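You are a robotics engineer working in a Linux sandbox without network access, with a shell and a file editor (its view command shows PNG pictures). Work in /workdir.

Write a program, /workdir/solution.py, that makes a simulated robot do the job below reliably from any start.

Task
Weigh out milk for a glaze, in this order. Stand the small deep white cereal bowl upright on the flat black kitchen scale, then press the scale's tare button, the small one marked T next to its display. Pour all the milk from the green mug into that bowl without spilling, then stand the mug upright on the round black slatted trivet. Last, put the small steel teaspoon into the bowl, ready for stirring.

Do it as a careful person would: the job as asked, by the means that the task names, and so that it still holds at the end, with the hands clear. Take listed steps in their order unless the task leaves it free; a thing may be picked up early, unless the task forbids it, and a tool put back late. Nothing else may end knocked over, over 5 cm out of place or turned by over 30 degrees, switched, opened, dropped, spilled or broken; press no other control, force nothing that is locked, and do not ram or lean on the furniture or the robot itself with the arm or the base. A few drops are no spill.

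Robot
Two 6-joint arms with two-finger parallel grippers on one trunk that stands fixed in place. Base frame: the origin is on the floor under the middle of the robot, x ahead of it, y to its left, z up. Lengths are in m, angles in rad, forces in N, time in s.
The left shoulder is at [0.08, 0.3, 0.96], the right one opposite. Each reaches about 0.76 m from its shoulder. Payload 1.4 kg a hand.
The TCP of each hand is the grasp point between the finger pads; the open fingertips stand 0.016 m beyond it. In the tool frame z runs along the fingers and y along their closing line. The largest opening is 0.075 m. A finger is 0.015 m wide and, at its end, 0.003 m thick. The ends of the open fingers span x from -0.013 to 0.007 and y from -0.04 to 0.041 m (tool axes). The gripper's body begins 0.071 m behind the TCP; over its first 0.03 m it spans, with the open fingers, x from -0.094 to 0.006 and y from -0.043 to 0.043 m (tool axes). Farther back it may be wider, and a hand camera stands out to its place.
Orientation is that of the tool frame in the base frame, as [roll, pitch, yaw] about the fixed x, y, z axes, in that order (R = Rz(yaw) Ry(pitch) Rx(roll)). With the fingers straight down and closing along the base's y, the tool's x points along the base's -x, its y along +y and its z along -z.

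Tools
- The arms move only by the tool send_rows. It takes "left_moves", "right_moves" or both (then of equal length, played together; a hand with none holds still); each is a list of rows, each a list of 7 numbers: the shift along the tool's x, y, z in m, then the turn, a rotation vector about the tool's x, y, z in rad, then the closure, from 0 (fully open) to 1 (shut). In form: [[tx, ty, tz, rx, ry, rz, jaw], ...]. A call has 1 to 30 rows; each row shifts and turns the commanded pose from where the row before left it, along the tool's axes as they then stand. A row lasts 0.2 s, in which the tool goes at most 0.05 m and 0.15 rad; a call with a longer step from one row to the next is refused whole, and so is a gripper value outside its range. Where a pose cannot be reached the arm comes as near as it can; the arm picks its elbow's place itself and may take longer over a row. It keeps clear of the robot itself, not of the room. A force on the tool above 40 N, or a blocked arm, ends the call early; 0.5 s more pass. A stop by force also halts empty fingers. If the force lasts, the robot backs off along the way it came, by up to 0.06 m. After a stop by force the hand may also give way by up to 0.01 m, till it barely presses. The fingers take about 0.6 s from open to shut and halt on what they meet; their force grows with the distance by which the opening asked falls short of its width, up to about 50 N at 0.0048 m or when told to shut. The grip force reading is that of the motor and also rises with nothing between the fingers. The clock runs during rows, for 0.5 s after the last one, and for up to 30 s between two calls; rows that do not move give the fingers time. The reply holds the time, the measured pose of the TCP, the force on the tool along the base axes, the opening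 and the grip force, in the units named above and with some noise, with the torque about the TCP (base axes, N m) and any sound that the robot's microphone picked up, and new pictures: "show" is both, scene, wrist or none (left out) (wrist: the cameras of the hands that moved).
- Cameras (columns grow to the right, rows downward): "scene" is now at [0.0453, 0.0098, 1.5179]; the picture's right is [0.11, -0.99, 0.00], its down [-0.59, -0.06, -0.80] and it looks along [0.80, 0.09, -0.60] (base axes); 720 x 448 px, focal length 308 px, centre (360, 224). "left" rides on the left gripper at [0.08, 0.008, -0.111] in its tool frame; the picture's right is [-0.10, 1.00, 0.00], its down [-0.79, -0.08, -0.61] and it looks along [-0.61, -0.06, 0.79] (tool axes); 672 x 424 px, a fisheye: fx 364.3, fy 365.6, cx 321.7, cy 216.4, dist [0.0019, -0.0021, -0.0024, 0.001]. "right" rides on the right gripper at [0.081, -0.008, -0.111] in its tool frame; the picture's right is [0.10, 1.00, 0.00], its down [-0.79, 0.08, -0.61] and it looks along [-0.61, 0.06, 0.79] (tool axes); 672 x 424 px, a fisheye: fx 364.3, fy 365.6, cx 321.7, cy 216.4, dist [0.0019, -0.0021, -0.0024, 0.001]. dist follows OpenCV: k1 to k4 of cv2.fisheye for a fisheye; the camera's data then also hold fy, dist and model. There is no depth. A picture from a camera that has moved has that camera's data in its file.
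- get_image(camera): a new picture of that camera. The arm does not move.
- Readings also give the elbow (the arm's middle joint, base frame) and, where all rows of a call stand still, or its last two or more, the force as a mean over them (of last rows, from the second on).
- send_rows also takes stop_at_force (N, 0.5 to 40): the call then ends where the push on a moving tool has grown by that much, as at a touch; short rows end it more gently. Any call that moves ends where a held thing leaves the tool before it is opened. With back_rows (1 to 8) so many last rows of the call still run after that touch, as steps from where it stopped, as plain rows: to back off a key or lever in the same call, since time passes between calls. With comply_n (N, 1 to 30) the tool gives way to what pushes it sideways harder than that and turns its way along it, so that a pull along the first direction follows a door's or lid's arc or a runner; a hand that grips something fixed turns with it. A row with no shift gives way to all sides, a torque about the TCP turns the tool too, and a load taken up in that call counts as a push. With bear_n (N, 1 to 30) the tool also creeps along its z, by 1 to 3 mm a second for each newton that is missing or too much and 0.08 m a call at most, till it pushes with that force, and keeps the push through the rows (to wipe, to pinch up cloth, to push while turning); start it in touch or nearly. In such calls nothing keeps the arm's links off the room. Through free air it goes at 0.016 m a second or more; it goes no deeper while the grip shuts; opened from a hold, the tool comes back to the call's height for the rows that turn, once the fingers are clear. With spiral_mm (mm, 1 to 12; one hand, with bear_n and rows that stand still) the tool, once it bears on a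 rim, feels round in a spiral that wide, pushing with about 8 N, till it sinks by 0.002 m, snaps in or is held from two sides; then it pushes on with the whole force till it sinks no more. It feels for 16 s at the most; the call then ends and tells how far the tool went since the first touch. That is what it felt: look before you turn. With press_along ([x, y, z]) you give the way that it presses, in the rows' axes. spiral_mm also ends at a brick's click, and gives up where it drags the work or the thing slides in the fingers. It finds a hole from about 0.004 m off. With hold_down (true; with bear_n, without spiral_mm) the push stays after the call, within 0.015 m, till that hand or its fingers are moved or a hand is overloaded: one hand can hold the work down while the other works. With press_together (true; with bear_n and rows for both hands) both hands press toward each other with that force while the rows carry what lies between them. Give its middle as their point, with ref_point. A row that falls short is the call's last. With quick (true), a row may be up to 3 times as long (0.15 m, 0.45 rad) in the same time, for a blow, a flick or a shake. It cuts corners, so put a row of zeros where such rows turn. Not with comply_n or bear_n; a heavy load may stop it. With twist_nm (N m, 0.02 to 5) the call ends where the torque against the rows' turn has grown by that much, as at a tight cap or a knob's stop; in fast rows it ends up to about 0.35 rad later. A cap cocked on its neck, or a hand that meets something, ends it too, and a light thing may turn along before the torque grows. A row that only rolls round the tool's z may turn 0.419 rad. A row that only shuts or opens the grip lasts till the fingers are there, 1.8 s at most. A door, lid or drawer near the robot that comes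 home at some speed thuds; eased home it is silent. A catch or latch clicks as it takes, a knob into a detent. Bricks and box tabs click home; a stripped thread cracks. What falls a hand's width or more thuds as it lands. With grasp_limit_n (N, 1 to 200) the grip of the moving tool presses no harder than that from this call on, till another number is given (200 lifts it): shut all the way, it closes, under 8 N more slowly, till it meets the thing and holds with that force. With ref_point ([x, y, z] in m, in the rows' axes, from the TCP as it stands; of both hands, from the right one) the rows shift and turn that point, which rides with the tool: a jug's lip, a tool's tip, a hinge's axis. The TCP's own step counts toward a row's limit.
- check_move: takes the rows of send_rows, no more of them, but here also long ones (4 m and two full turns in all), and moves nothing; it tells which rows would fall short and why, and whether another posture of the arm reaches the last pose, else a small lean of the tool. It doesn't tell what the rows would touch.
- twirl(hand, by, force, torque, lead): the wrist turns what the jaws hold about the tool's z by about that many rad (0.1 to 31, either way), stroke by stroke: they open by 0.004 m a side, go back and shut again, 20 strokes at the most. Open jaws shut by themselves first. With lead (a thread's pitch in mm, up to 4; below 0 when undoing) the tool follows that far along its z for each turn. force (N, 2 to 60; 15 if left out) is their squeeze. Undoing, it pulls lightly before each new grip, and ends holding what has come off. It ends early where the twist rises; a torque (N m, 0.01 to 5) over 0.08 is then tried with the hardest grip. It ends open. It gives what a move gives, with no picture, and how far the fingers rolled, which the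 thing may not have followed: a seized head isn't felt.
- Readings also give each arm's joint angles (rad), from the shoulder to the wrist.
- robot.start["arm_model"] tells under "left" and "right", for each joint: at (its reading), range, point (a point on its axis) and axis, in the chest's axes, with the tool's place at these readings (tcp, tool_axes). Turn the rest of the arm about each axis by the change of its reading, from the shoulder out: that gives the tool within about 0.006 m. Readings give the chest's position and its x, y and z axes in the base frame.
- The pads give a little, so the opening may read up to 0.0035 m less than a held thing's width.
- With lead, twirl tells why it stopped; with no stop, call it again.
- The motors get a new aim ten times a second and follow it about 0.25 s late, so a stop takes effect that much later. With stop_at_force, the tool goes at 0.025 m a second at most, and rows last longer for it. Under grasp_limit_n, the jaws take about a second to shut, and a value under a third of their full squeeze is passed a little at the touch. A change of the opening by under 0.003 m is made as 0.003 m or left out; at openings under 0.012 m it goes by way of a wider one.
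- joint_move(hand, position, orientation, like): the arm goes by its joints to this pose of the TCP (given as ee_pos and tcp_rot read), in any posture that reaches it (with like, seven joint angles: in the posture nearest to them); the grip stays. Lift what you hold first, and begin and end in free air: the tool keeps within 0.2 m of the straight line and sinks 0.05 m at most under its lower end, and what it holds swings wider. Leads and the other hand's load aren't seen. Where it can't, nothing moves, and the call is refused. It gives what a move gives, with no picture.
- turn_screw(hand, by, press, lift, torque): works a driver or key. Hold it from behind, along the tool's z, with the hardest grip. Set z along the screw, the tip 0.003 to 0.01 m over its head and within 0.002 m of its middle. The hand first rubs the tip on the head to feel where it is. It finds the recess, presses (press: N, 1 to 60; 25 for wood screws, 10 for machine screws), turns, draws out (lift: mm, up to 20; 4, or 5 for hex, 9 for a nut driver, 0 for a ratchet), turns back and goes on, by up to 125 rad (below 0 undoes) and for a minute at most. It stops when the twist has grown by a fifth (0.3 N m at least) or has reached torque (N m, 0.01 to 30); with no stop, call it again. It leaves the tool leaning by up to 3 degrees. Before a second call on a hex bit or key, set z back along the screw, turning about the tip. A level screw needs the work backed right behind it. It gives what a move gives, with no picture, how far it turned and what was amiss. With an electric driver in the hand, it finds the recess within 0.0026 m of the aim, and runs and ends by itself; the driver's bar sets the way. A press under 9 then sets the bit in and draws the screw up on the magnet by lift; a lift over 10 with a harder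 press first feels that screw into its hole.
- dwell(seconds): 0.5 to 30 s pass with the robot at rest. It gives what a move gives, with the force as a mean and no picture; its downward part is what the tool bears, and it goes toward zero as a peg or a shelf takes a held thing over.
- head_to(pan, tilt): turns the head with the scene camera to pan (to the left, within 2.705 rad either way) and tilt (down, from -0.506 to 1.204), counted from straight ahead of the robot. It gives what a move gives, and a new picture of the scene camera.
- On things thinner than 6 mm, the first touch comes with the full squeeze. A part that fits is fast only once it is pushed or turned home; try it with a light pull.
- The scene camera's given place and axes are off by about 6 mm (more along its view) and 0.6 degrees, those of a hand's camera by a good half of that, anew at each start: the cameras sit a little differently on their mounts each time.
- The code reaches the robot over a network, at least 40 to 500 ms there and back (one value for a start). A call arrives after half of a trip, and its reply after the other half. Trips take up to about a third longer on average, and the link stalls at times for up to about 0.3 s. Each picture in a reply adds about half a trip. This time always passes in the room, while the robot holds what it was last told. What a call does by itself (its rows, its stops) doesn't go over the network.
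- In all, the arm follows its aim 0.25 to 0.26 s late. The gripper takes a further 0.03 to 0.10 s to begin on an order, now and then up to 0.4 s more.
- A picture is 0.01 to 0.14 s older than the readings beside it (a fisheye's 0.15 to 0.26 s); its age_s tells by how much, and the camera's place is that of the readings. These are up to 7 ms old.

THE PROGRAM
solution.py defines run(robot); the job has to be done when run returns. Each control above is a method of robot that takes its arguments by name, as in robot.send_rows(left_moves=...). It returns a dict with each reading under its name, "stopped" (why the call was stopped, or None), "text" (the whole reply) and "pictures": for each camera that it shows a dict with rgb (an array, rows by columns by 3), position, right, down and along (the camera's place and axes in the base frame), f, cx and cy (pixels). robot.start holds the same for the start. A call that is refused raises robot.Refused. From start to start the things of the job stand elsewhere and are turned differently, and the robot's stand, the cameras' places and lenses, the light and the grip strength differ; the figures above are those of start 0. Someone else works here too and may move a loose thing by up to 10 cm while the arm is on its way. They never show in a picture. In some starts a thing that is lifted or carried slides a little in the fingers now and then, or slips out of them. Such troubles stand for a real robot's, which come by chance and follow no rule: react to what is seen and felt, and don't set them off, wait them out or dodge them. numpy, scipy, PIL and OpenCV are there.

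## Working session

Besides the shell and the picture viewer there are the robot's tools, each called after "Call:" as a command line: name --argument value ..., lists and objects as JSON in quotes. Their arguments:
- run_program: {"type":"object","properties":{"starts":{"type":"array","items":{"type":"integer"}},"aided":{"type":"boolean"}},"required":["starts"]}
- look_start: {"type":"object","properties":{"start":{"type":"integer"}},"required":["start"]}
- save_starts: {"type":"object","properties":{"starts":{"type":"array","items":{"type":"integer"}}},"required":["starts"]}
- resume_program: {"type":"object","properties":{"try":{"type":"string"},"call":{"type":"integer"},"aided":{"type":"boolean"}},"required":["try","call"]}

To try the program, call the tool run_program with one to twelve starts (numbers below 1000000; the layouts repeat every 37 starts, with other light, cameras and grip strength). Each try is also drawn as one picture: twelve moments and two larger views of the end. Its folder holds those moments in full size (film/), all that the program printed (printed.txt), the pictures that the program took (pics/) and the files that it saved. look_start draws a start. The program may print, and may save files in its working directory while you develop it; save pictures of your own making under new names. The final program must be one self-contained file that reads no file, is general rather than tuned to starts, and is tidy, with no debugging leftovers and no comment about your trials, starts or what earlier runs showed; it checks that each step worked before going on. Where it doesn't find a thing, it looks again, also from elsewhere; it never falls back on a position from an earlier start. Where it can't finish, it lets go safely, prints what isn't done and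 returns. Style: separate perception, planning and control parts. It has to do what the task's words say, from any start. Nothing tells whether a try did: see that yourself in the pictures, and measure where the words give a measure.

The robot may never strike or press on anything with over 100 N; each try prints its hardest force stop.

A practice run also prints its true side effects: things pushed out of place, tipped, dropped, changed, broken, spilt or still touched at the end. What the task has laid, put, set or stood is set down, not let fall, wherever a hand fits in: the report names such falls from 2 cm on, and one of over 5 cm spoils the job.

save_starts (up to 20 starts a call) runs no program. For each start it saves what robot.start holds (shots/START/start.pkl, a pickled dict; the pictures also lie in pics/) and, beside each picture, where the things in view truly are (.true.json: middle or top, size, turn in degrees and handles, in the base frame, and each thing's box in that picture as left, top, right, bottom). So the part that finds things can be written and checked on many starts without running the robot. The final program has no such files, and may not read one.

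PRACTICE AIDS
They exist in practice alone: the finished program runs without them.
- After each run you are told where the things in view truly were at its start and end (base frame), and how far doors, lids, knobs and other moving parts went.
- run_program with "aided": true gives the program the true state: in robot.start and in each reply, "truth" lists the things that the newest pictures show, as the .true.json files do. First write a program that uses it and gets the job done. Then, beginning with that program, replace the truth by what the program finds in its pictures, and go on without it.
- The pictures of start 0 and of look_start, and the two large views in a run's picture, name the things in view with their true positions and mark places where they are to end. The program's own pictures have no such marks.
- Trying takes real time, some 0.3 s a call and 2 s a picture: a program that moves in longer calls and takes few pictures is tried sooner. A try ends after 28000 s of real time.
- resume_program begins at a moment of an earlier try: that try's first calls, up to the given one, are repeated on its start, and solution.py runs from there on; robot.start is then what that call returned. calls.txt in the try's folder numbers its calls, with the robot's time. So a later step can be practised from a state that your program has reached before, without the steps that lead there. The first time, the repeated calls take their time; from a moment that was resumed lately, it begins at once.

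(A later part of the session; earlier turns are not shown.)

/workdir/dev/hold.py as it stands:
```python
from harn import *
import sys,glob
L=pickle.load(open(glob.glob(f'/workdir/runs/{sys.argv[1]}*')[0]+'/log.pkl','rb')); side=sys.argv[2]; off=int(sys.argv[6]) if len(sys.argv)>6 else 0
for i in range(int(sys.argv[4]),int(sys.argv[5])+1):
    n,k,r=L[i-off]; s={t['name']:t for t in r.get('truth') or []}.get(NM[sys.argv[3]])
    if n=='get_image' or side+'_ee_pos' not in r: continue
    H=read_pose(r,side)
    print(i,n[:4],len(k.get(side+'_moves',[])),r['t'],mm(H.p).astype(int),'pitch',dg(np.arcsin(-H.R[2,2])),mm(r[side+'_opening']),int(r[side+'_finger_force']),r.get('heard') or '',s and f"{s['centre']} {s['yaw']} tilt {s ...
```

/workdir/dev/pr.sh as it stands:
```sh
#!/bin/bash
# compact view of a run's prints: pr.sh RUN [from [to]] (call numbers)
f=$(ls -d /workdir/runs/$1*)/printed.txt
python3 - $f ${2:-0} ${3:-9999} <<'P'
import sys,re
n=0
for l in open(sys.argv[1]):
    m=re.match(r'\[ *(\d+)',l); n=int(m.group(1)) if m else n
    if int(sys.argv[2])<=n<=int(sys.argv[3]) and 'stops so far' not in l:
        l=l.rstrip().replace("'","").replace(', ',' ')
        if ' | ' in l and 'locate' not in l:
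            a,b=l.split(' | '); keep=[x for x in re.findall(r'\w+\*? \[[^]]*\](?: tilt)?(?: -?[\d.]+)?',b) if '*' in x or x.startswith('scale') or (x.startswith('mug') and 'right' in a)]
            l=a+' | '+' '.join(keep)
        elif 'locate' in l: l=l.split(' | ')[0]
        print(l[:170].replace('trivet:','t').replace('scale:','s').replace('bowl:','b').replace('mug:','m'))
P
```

```bash
cd /workdir/dev; python hold.py 028_start2 left bowl 18 46; python hold.py 028_start36 left bowl 18 42;  python hold.py 028_start19 left bowl 31 46
```

```text
18 send 2 36.2 [610 368 935] pitch 42.9 11.2 52  [0.669, 0.328, 0.915] -2.0 tilt 1 foot 0.879 in hand [ 32 -60  27]
19 send 7 38.7 [611 368 937] pitch 42.8 11.2 52  [0.669, 0.328, 0.915] -2.0 tilt 1 foot 0.879 in hand [ 33 -59  28]
20 send 7 41.1 [610 368 966] pitch 43.1 11.2 52  [0.668, 0.328, 0.944] -2.0 tilt 1 foot 0.908 in hand [ 33 -59  29]
21 send 2 42.5 [610 368 967] pitch 43.0 11.2 51  [0.668, 0.328, 0.944] -2.0 tilt 1 foot 0.908 in hand [ 33 -58  29]
22 send 2 43.9 [610 368 967] pitch 42.9 11.2 52  [0.668, 0.329, 0.944] -2.0 tilt 1 foot 0.909 in hand [ 33 -58  29]
25 send 20 50.8 [643 112 983] pitch 43.6 11.2 52  [0.681, 0.056, 0.958] -26.0 tilt 1 foot 0.922 in hand [ 30 -57  31]
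26 send 3 52.4 [650 110 958] pitch 43.4 11.2 52  [0.687, 0.053, 0.932] -26.0 tilt 1 foot 0.897 in hand [ 32 -57  31]
29 head 0 55.2 [650 110 957] pitch 43.4 11.2 52  [0.687, 0.053, 0.932] -26.0 tilt 1 foot 0.897 in hand [ 31 -57  31]
32 head 0 58.5 [649 110 957] pitch 43.4 11.2 52  [0.687, 0.053, 0.932] -26.0 tilt 1 foot 0.897 in hand [ 31 -57  32]
35 head 0 61.8 [649 110 957] pitch 43.3 11.2 52  [0.687, 0.053, 0.932] -26.0 tilt 1 foot 0.897 in hand [ 31 -57  32]
38 head 0 65.0 [649 109 957] pitch 43.3 11.2 52  [0.687, 0.053, 0.932] -26.0 tilt 1 foot 0.897 in hand [ 31 -57  32]
40 send 3 67.6 [644 112 984] pitch 43.2 11.0 52  [0.681, 0.055, 0.96] -26.0 tilt 0 foot 0.926 in hand [ 31 -57  31]
41 send 21 72.8 [627 382 960] pitch 46.7 11.0 51  [0.681, 0.346, 0.924] 1.0 tilt 12 foot 0.869 in hand [ 31 -61  27]
43 send 3 75.1 [631 382 954] pitch 46.1 11.0 51  [0.686, 0.346, 0.92] 1.0 tilt 10 foot 0.869 in hand [ 31 -62  26]
44 send 5 77.2 [634 383 950] pitch 45.1 11.0 51  [0.691, 0.346, 0.919] 1.0 tilt 8 foot 0.87 in hand [ 30 -62  25]
45 send 7 79.5 [631 382 946] pitch 45.6 10.7 51  [0.69, 0.347, 0.918] 2.0 tilt 6 foot 0.873 in hand [ 26 -64  24]
46 send 2 81.9 [632 382 946] pitch 45.6 35.7 0  [0.686, 0.348, 0.914] 2.0 tilt 0 foot 0.88 in hand [ 29 -59  27]
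18 send 7 29.9 [708 279 957] pitch 33.4 9.5 50  [0.744, 0.214, 0.941] -10.0 tilt 8 foot 0.894 in hand [ 36 -64  19]
19 send 2 30.9 [710 277 964] pitch 32.6 9.5 49  [0.746, 0.214, 0.949] -10.0 tilt 8 foot 0.9 in hand [ 35 -62  19]
20 send 2 31.9 [711 276 970] pitch 32.1 9.5 50  [0.748, 0.214, 0.955] -10.0 tilt 8 foot 0.906 in hand [ 35 -61  20]
23 head 0 33.3 [711 276 970] pitch 32.1 9.5 50  [0.748, 0.214, 0.955] -10.0 tilt 8 foot 0.906 in hand [ 35 -62  19]
26 head 0 34.8 [711 276 970] pitch 32.1 9.5 49  [0.748, 0.214, 0.955] -10.0 tilt 8 foot 0.906 in hand [ 35 -62  19]
29 head 0 36.4 [711 276 970] pitch 32.1 9.5 49  [0.748, 0.214, 0.955] -10.0 tilt 8 foot 0.907 in hand [ 35 -62  19]
32 head 0 37.9 [711 276 970] pitch 32.1 9.5 49  [0.748, 0.214, 0.955] -11.0 tilt 8 foot 0.907 in hand [ 35 -62  19]
34 head 0 39.2 [711 276 970] pitch 32.1 9.5 50  [0.748, 0.214, 0.955] -11.0 tilt 8 foot 0.907 in hand [ 35 -62  19]
36 head 0 40.6 [711 276 971] pitch 32.1 9.5 50  [0.748, 0.214, 0.955] -11.0 tilt 8 foot 0.907 in hand [ 35 -62  19]
38 head 0 42.0 [711 276 971] pitch 32.0 9.5 50  [0.748, 0.214, 0.955] -11.0 tilt 8 foot 0.907 in hand [ 35 -62  19]
40 send 14 45.7 [715 276 931] pitch 30.3 9.5 49  [0.752, 0.213, 0.919] -11.0 tilt 9 foot 0.869 in hand [ 35 -62  18]
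41 send 9 48.1 [715 276 929] pitch 30.4 9.5 49  [0.752, 0.213, 0.919] -10.0 tilt 9 foot 0.869 in hand [ 33 -64  17]
42 send 2 49.3 [716 276 929] pitch 30.3 36.4 0  [0.756, 0.208, 0.914] -11.0 tilt 0 foot 0.88 in hand [ 38 -67  21]
31 send 3 51.9 [661 307 936] pitch 49.1 36.0 0  [0.712, 0.352, 0.914] -77.0 tilt 0 foot 0.88 in hand [29 56 30]
32 send 2 53.2 [659 306 933] pitch 50.2 11.1 58  [0.715, 0.35, 0.916] -81.0 tilt 3 foot 0.876 in hand [22 62 30]
33 send 7 55.2 [661 306 934] pitch 49.9 11.1 58  [0.717, 0.35, 0.916] -81.0 tilt 3 foot 0.876 in hand [23 61 32]
34 send 7 57.3 [658 306 963] pitch 50.3 11.1 58  [0.714, 0.349, 0.944] -81.0 tilt 3 foot 0.905 in hand [22 60 32]
35 send 3 58.6 [661 307 962] pitch 50.0 11.1 59  [0.717, 0.349, 0.943] -81.0 tilt 3 foot 0.904 in hand [22 60 32]
36 send 2 59.6 [661 306 965] pitch 49.8 11.1 59  [0.717, 0.35, 0.946] -81.0 tilt 3 foot 0.907 in hand [23 61 31]
39 send 17 64.5 [608  96 998] pitch 48.7 4.7 58  [0.673, 0.12, 0.962] -99.0 tilt 4 foot 0.921 in hand [35 56 39]
40 send 3 65.8 [608  95 974] pitch 48.6 4.7 58  [0.673, 0.119, 0.937] -100.0 tilt 4 foot 0.897 in hand [36 55 40]
43 send 3 67.8 [601  96 974] pitch 44.4 4.7 59  [0.668, 0.118, 0.942] -100.0 tilt 1 foot 0.906 in hand [36 55 40]
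44 send 5 69.5 [600  95 965] pitch 44.2 4.7 58  [0.667, 0.117, 0.933] -100.0 tilt 1 foot 0.897 in hand [35 54 39]
45 send 9 71.9 [599  95 963] pitch 44.5 4.7 58  [0.666, 0.117, 0.933] -100.0 tilt 1 foot 0.897 in hand [34 56 39]
46 send 2 73.2 [598  96 963] pitch 44.6 35.7 0  [0.667, 0.117, 0.932] -100.0 tilt 0 foot 0.898 in hand [34 57 40]
```

```bash
cd /workdir; grep -E "Setback|#.*>|=====" runs/028_start14/printed.txt | grep -v "stops so far" | cut -c1-200; dev/pr.sh 028_start14 | grep -E "plan_mug_turn|grip|plan_set|-> |display" | uniq | cut -c1-130; grep -E "Setback|#.*>|=====" runs/028_start30/printed.txt | grep -v "stops so far" | cut -c1-200
```

```text
[  0     0] ===== begin
[  4     8] ===== stand_bowl
[ 37    71] ===== press_tare
      #45> heard: click
[ 52   105] ===== pour_milk
[176   358] ===== stand_mug
[193   386] ===== lay_spoon
Setback: the spoon is not in the fingers.
[212   435] ===== lay_spoon
Setback: the spoon is not in the fingers.
[237   502] ===== lay_spoon
[ 17    34]  -> pitch 55.5 off [-0.2 -0.7 -0.3] 0.3
[ 18    35]  grip 0.0 -> 11.0
[ 22    43]  -> opening 10.9 weight 3.8
[ 24    43]  plan_set_down pitch 58.4 lean 0.0 slide 6.5 (0.0s)
[ 28    50]  plan_set_down pitch 56.4 lean 0.0 slide 5.7 (0.0s)
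[ 49    98] display_width 0.4700000000000001 (0.0s)
[ 58   122]   plan_mug_turn pitch 28.0 at [-8.6 -35.0 94.3] turn -50.0 move [-54.8 10.8 0.0] (2.2s)
[ 67   140]    -> pitch 28.0 off [0.6 0.5 1.3] 0.5
[ 70   146]   grip 0.0 -> 7.1
[ 83   182]   plan_mug_turn pitch 28.0 at [-33.0 -14.5 94.3] turn -80.0 move [-31.3 16.5 0.0] (1.3s)
[ 90   196]    -> pitch 28.0 off [-0.6 -0.5 1.2] 0.4
[ 93   201]   grip 0.0 -> 6.9
[116   255]   -> pitch 30.0 off [0.2 0.4 1.4] 0.1
[122   263]   grip 0.0 -> 14.0
[126   271]   -> opening 13.7 weight 3.7
[171   346] plan_set_down pitch 23.7 lean 5.0 slide 18.6 (0.0s)
[174   352] display_width 0.77 (0.0s)
[178   358]  plan_set_down pitch 17.9 lean 0.0 slide 19.2 (0.0s)
[183   366]  plan_set_down pitch 17.3 lean 0.0 slide 20.1 (0.0s)
[201   403]  grip 22.0 -> 24.6
[203   411]  grip 14.0 -> 20.5
[205   419]   grip 0.0 -> 19.2
[226   471]  grip 22.0 -> 25.2
[228   478]  grip 14.0 -> 21.1
[230   486]   grip 0.0 -> 20.1
[258   549]   -> opening 1.9 weight 0.0
[  0     0] ===== begin
[  4     7] ===== stand_bowl
[ 37    65] ===== press_tare
      #49> heard: click
[ 55    98] ===== pour_milk
      #82> stopped in row 8 (right hand): the arm was blocked; the commanded pose is now the measured one
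Setback: send_rows was stopped: stopped in row 8 (right hand): the arm was blocked; the commanded pose is now the measured one.
[ 90   156] ===== pour_milk
      #118> the right forearm leant on something, up to 6 N
      #121> the right forearm leant on something, up to 5 N
      #123> the right forearm leant on something, up to 5 N
      #124> the right forearm leant on something, up to 4 N
      #125> the right forearm leant on something, up to 6 N
[139   226] ===== stand_mug
[154   249] ===== lay_spoon
      #166> stopped in row 2 (left hand): the force on the tool passed its limit at 40 N (the readings are from after the stop); the commanded pose is now the measured one
Setback: send_rows was stopped: stopped in row 2 (left hand): the force on the tool passed its limit at 40 N (the readings are from after the stop); the commanded pose is now the measured one.
[177   290] ===== lay_spoon
Setback: the spoon is not where it was.
[192   322] ===== lay_spoon
Setback: the spoon is not where it was.
[207   356] ===== lay_spoon
Setback: the spoon is not where it was.
```

```bash
cd /workdir; ls; ls dev src; cat dev/build.sh dev/mk.sh dev/pr.sh; cat dev/hooks.py 2>/dev/null
```

```text
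__pycache__
ck
dev
pics
runs
shots
solution.py
src
start0
dev:
__pycache__
ba.py
build.sh
calib.py
calls.py
ed.py
errm.py
exp.py
fing.py
h.py
harn.py
hold.py
hooks.py
kin.py
lay.py
mk.sh
mont.py
ortho.py
p_wall.py
pics.py
pourtest.py
pr.sh
showcmd.py
sol.py
sol_old.py
solution_018.py
spoonshape.py
src_018
src_old
t_cam.py
t_disp.py
t_fing.py
t_hand.py
t_in.py
t_j.py
t_j2.py
t_lag.py
t_plan.py
t_rest.py
t_rim.py
t_scene.py
t_slide.py
t_sp0.py
t_sp2.py
t_sp3.py
t_spoon.py
t_view.py
tab.py
vis.py
x.py

src:
a_base.py
b_see.py
c_find.py
d_plan.py
e_ctl.py
f_job.py
#!/bin/bash
# usage: build.sh ['python config line']
cd /workdir; bash dev/mk.sh; python - "$1" <<'P'
import sys
open('solution.py','w').write(open('dev/sol.py').read()+open('dev/hooks.py').read().replace('#CONFIG',sys.argv[1]))
P
python -m py_compile solution.py && python -m pyflakes dev/sol.py 2>/dev/null; true
#!/bin/bash
cd /workdir; cat src/[a-z]_*.py > dev/sol.py
#!/bin/bash
# compact view of a run's prints: pr.sh RUN [from [to]] (call numbers)
f=$(ls -d /workdir/runs/$1*)/printed.txt
python3 - $f ${2:-0} ${3:-9999} <<'P'
import sys,re
n=0
for l in open(sys.argv[1]):
    m=re.match(r'\[ *(\d+)',l); n=int(m.group(1)) if m else n
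    if int(sys.argv[2])<=n<=int(sys.argv[3]) and 'stops so far' not in l:
        l=l.rstrip().replace("'","").replace(', ',' ')
        if ' | ' in l and 'locate' not in l:
            a,b=l.split(' | '); keep=[x for x in re.findall(r'\w+\*? \[[^]]*\](?: tilt)?(?: -?[\d.]+)?',b) if '*' in x or x.startswith('scale') or (x.startswith('mug') and 'right' in a)]
            l=a+' | '+' '.join(keep)
        elif 'locate' in l: l=l.split(' | ')[0]
        print(l[:170].replace('trivet:','t').replace('scale:','s').replace('bowl:','b').replace('mug:','m'))
P


# ---------------- development hooks ----------------
import pickle, time, functools, traceback, os
NM={'scale':'kitchen scale','bowl':'cereal bowl','mug':'mug','trivet':'trivet','spoon':'teaspoon'}
def tpose(t):
    a=rad(t['yaw']); c=np.array([*t['centre'][:2],t['foot_top_z'][0]])
    return upright(c-(0.019*heading(a) if t['name']=='mug' else 0),a)
def mm(v): return (np.asarray(v)*1000).round(1).tolist()
def dg(v): return np.degrees(v).round(1).tolist()
def pack(r):
    r=dict(r); r['pictures']={c:{**p,'rgb':cv2.imencode('.png',p['rgb'])[1]} for c,p in r.get('pictures',{}).items()}; return r
class Rec:
    def __init__(s,robot,base=0): s._r=robot; s.base=base; s.start=robot.start; s.Refused=robot.Refused; s.log=[('start',{},pack(robot.start))]; s.truth={t['name']:t for t in robot.start.get('truth') or []}; s.fresh=s.truth; s.t=0
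    @property
    def n(s): return s.base+len(s.log)-1
    def __getattr__(s,n):
        def f(**k):
            try: r=getattr(s._r,n)(**k)
            except s.Refused as e:
                s.log.append(('refused',k,{'text':str(e)})); raise
            s.log.append((n,k,pack(r))); s.fresh={t['name']:t for t in r.get('truth') or []}; s.truth.update(s.fresh); s.t=r.get('t',s.t)
            for l in r['text'].split('\n'):
                if not l.startswith(('t:','left_','right_','chest','head','left joints','right joints')) and n not in('get_image','head_to'): print(f'      #{s.n}>',l[:160])
            return r
        return f
    def save(s): pickle.dump(s.log,open('log.pkl','wb'))
REC=None; DEPTH=[0]; OVER=True
def say(*a): print(f'[{REC.n:3d} {REC.t:5.0f}]'+' '*DEPTH[0],*a)
def show(v):
    if isinstance(v,Arm): return v.side
    if isinstance(v,Pose): return f'{mm(v.p)}'
    if callable(v): return 'f'
    if isinstance(v,np.ndarray): return str(v.round(3).tolist())
    return str(v)
def trace(cls,name,after=None):
    f=getattr(cls,name)
    @functools.wraps(f)
    def g(self,*a,**k):
        say(name,*map(show,a)); DEPTH[0]+=1
        try:
            r=f(self,*a,**k)
            if after: say('->',after(self,r,*a))
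            return r
        finally: DEPTH[0]-=1
    setattr(cls,name,g)
def errs(B):
    o=[]
    for n in NM:
        t=REC.fresh.get(NM[n])
        if B.knows(n) and t:
            P=B.thing(n)
            if n in B.carrier:
                c=P@{'bowl':[0,0,.034],'mug':[.019,0,.0475],'spoon':[0,0,.007]}[n]; o.append(f'{n}* {mm(c-t["centre"])} tilt {dg(P.tilt)}')
            else:
                T=tpose(t); o.append(f'{n} {mm((P.p-T.p)[:2])}'+(f' {dg(wrap(P.yaw-T.yaw))}' if n in('scale','mug','spoon') else ''))
    return ' '.join(o)
def overlay(B,pic):
    if not OVER: return
    im=B.link.reply['pictures'][pic.source]['rgb'][...,::-1].copy(); im[pic.free<.5]=im[pic.free<.5]//4*3
    pts=[]
    for n in OUTLINED:
        if B.knows(n): pts+=[o.seen(pic.camera,P)[0] for o,P in B.curves(pic,n)]
    if B.knows('spoon'): pts.append(pic.camera.project(B.thing('spoon')@(SPOON*[1,0,1])))
    if B.knows('mug'): pts.append(pic.camera.project(B.thing('mug')@MUG_HANDLE))
    if pic.source!='scene': pts+=[o.seen(pic.camera,P)[0][::2] for o,P in B.curves(pic,'fingers')]
    for u in np.vstack(pts) if pts else []: cv2.circle(im,tuple(np.round(np.clip(u,-1e4,1e4)).astype(int).tolist()),1,(0,0,255),-1)
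    cv2.putText(im,f'{REC.n} {pic.source}',(5,18),0,.6,(255,255,0),2)
    cv2.imwrite(f'ov_{REC.n:03d}.jpg',im,[1,90])
_update=Belief.update
def update(self,pic):
    h=self.hand(pic.source) if pic.source!='scene' else None
    s=_update(self,pic); overlay(self,pic)
    say(pic.source,{k:round(float(v),2) for k,v in s.items() if v is not None},*(['hand',mm(self.hand(pic.source).p-h.p),dg(norm(h.twist_to(self.hand(pic.source))[:3]))] if h else []),'|',errs(self))
    return s
Belief.update=update
_locate=Belief.locate
def locate(self,pic,name,region):
    r=_locate(self,pic,name,region); overlay(self,pic)
    x=''
    if r: P=self.thing(name); x=f'{mm(P.p)} {dg(P.yaw)} '+('%.2f'%(spoon_scores(self,pic,P.p[None],np.array([P.yaw]))[0] if name=='spoon' else self.support(pic,name)))
    say('locate',name,r,x,'|',errs(self) if r else ''); return r
Belief.locate=locate
def spy(name,fmt):
    f=globals()[name]
    def g(*a,**k):
        t0=time.process_time(); r=f(*a,**k); x=fmt(r,*a)
        if x is not None: say(name,x,'(%.1fs)'%(time.process_time()-t0))
        return r
    globals()[name]=g
pit=lambda P:dg(np.arcsin(-P.R[2,2]))
spy('steel_in_bowl',lambda r,*a:str(r))
spy('display_width',lambda r,*a:str(r))
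spy('handle_yaw',lambda r,v:f'{r and dg(r)} max {v.max():.1f} at {dg(HANDLE_YAWS[np.argmax(v)])}')
spy('plan_bowl_grasp',lambda r,*a:f'pitch {pit(r)}')
spy('plan_press',lambda r,*a:f'{r[0]} pitch {pit(r[1])}')
spy('plan_mug_turn',lambda r,p,*a:f'pitch {pit(r[0])} at {mm(r[0].p)} turn {dg(wrap(r[1].yaw-p.belief.thing("mug").yaw))} move {mm(r[1].p-p.belief.thing("mug").p)}')
spy('plan_set_down',lambda r,p,n,s:f'pitch {pit(r)} lean {dg((r@p.belief.in_hand(n)).tilt)} slide {mm(p.belief.slide(n))}')
spy('pouring_pitches',lambda r,*a:dg(r))
spy('plan_spoon_grasp',lambda r,*a:f'pitch {pit(r)}')
spy('plan_spoon_rest',lambda r,p:f'pitch {pit(r)} slope {dg(np.arcsin(-(r@p.belief.in_hand("spoon")).R[2,0]))}')
for n in ['survey','view','find_handle','set_down','withdraw','turn_mug','take_mug','take_spoon','recover','put_all_back','put_all_down']: trace(Job,n)
trace(Job,'reach_for',lambda s,r,arm,name,grasp,o:f'pitch {pit(grasp)} off {mm((s.belief.thing(name)@grasp).inverse()@arm.pose.p)} {dg(norm(arm.pose.twist_to(s.belief.thing(name)@grasp)[:3]))}')
trace(Job,'lift',lambda s,r,arm,*a:f'opening {mm(arm.opening)} weight {arm.weight:.1f}')
_follow=Arm.follow
def follow(self,*a,**k):
    _follow(self,*a,**k); e=self.aimed.twist_to(self.pose)
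    if norm(e[3:])>.008: say('lag',self.side,mm(e[3:]),dg(read_joints(self.link.reply,self.side)-self.aim),'lead',dg(self.lead+self.bias))
Arm.follow=follow
_grip=Arm.grip
def grip(self,o,force=200):
    _grip(self,o,force)
    if o<.07 and abs(self.opening-o)>.002: say('grip',mm(o),'->',mm(self.opening))
Arm.grip=grip
STEPS=['begin','stand_bowl','press_tare','pour_milk','stand_mug','lay_spoon']
for n in STEPS:
    def mk(n):
        f=getattr(Job,n)
        def g(self):
            B=self.belief
            st=dict(mean=B.mean,cov=B.cov,anchor={k:(v.p,v.R) for k,v in B.anchor.items()},carrier=B.carrier,last=B.last_joints,reply={k:v for k,v in self.link.reply.items() if k!='pictures'},
                job={k:v for k,v in self.__dict__.items() if isinstance(v,(int,float,bool,str))},taken={k:(v.p,v.R) for k,v in self.taken_from.items()},
                arms=[{k:((v.p,v.R) if isinstance(v,Pose) else v) for k,v in a.__dict__.items() if k not in('link','belief','plan','kinematics')} for a in self.arms])
            pickle.dump(st,open(f'ck_{REC.n:03d}_{n}.pkl','wb')); say('=====',n)
            return f(self)
        setattr(Job,n,g)
    mk(n)
RESUME=None; UNTIL=None
#CONFIG
class Until(Exception): pass
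def run(robot):
    global REC
    t0=time.process_time()
    if RESUME:
        st=pickle.load(open(RESUME,'rb')); nm=os.path.basename(RESUME)[:-4].split('_',2); REC=Rec(robot,int(nm[1])); REC.start={**st['reply'],**robot.start}
        job=Job(REC); B=job.belief; B.mean,B.cov,B.carrier,B.last_joints=st['mean'],st['cov'],st['carrier'],st['last']; B.anchor={k:Pose(*v) for k,v in st['anchor'].items()}
        job.__dict__.update(st['job']); job.taken_from={k:Pose(*v) for k,v in st['taken'].items()}
        for a,d in zip(job.arms,st['arms']): a.__dict__.update({k:(Pose(*v) if k=='command' else v) for k,v in d.items()})
        for n in STEPS[:STEPS.index(nm[2])]: setattr(job,n,lambda:None)
    else:
        REC=Rec(robot); job=Job(REC)
    if UNTIL:
        for n in STEPS[STEPS.index(UNTIL)+1:]: setattr(job,n,lambda:None)
    try: job.do()
    except Exception: print(traceback.format_exc())
    finally: REC.save()
    say('cpu %.0f'%(time.process_time()-t0))
```

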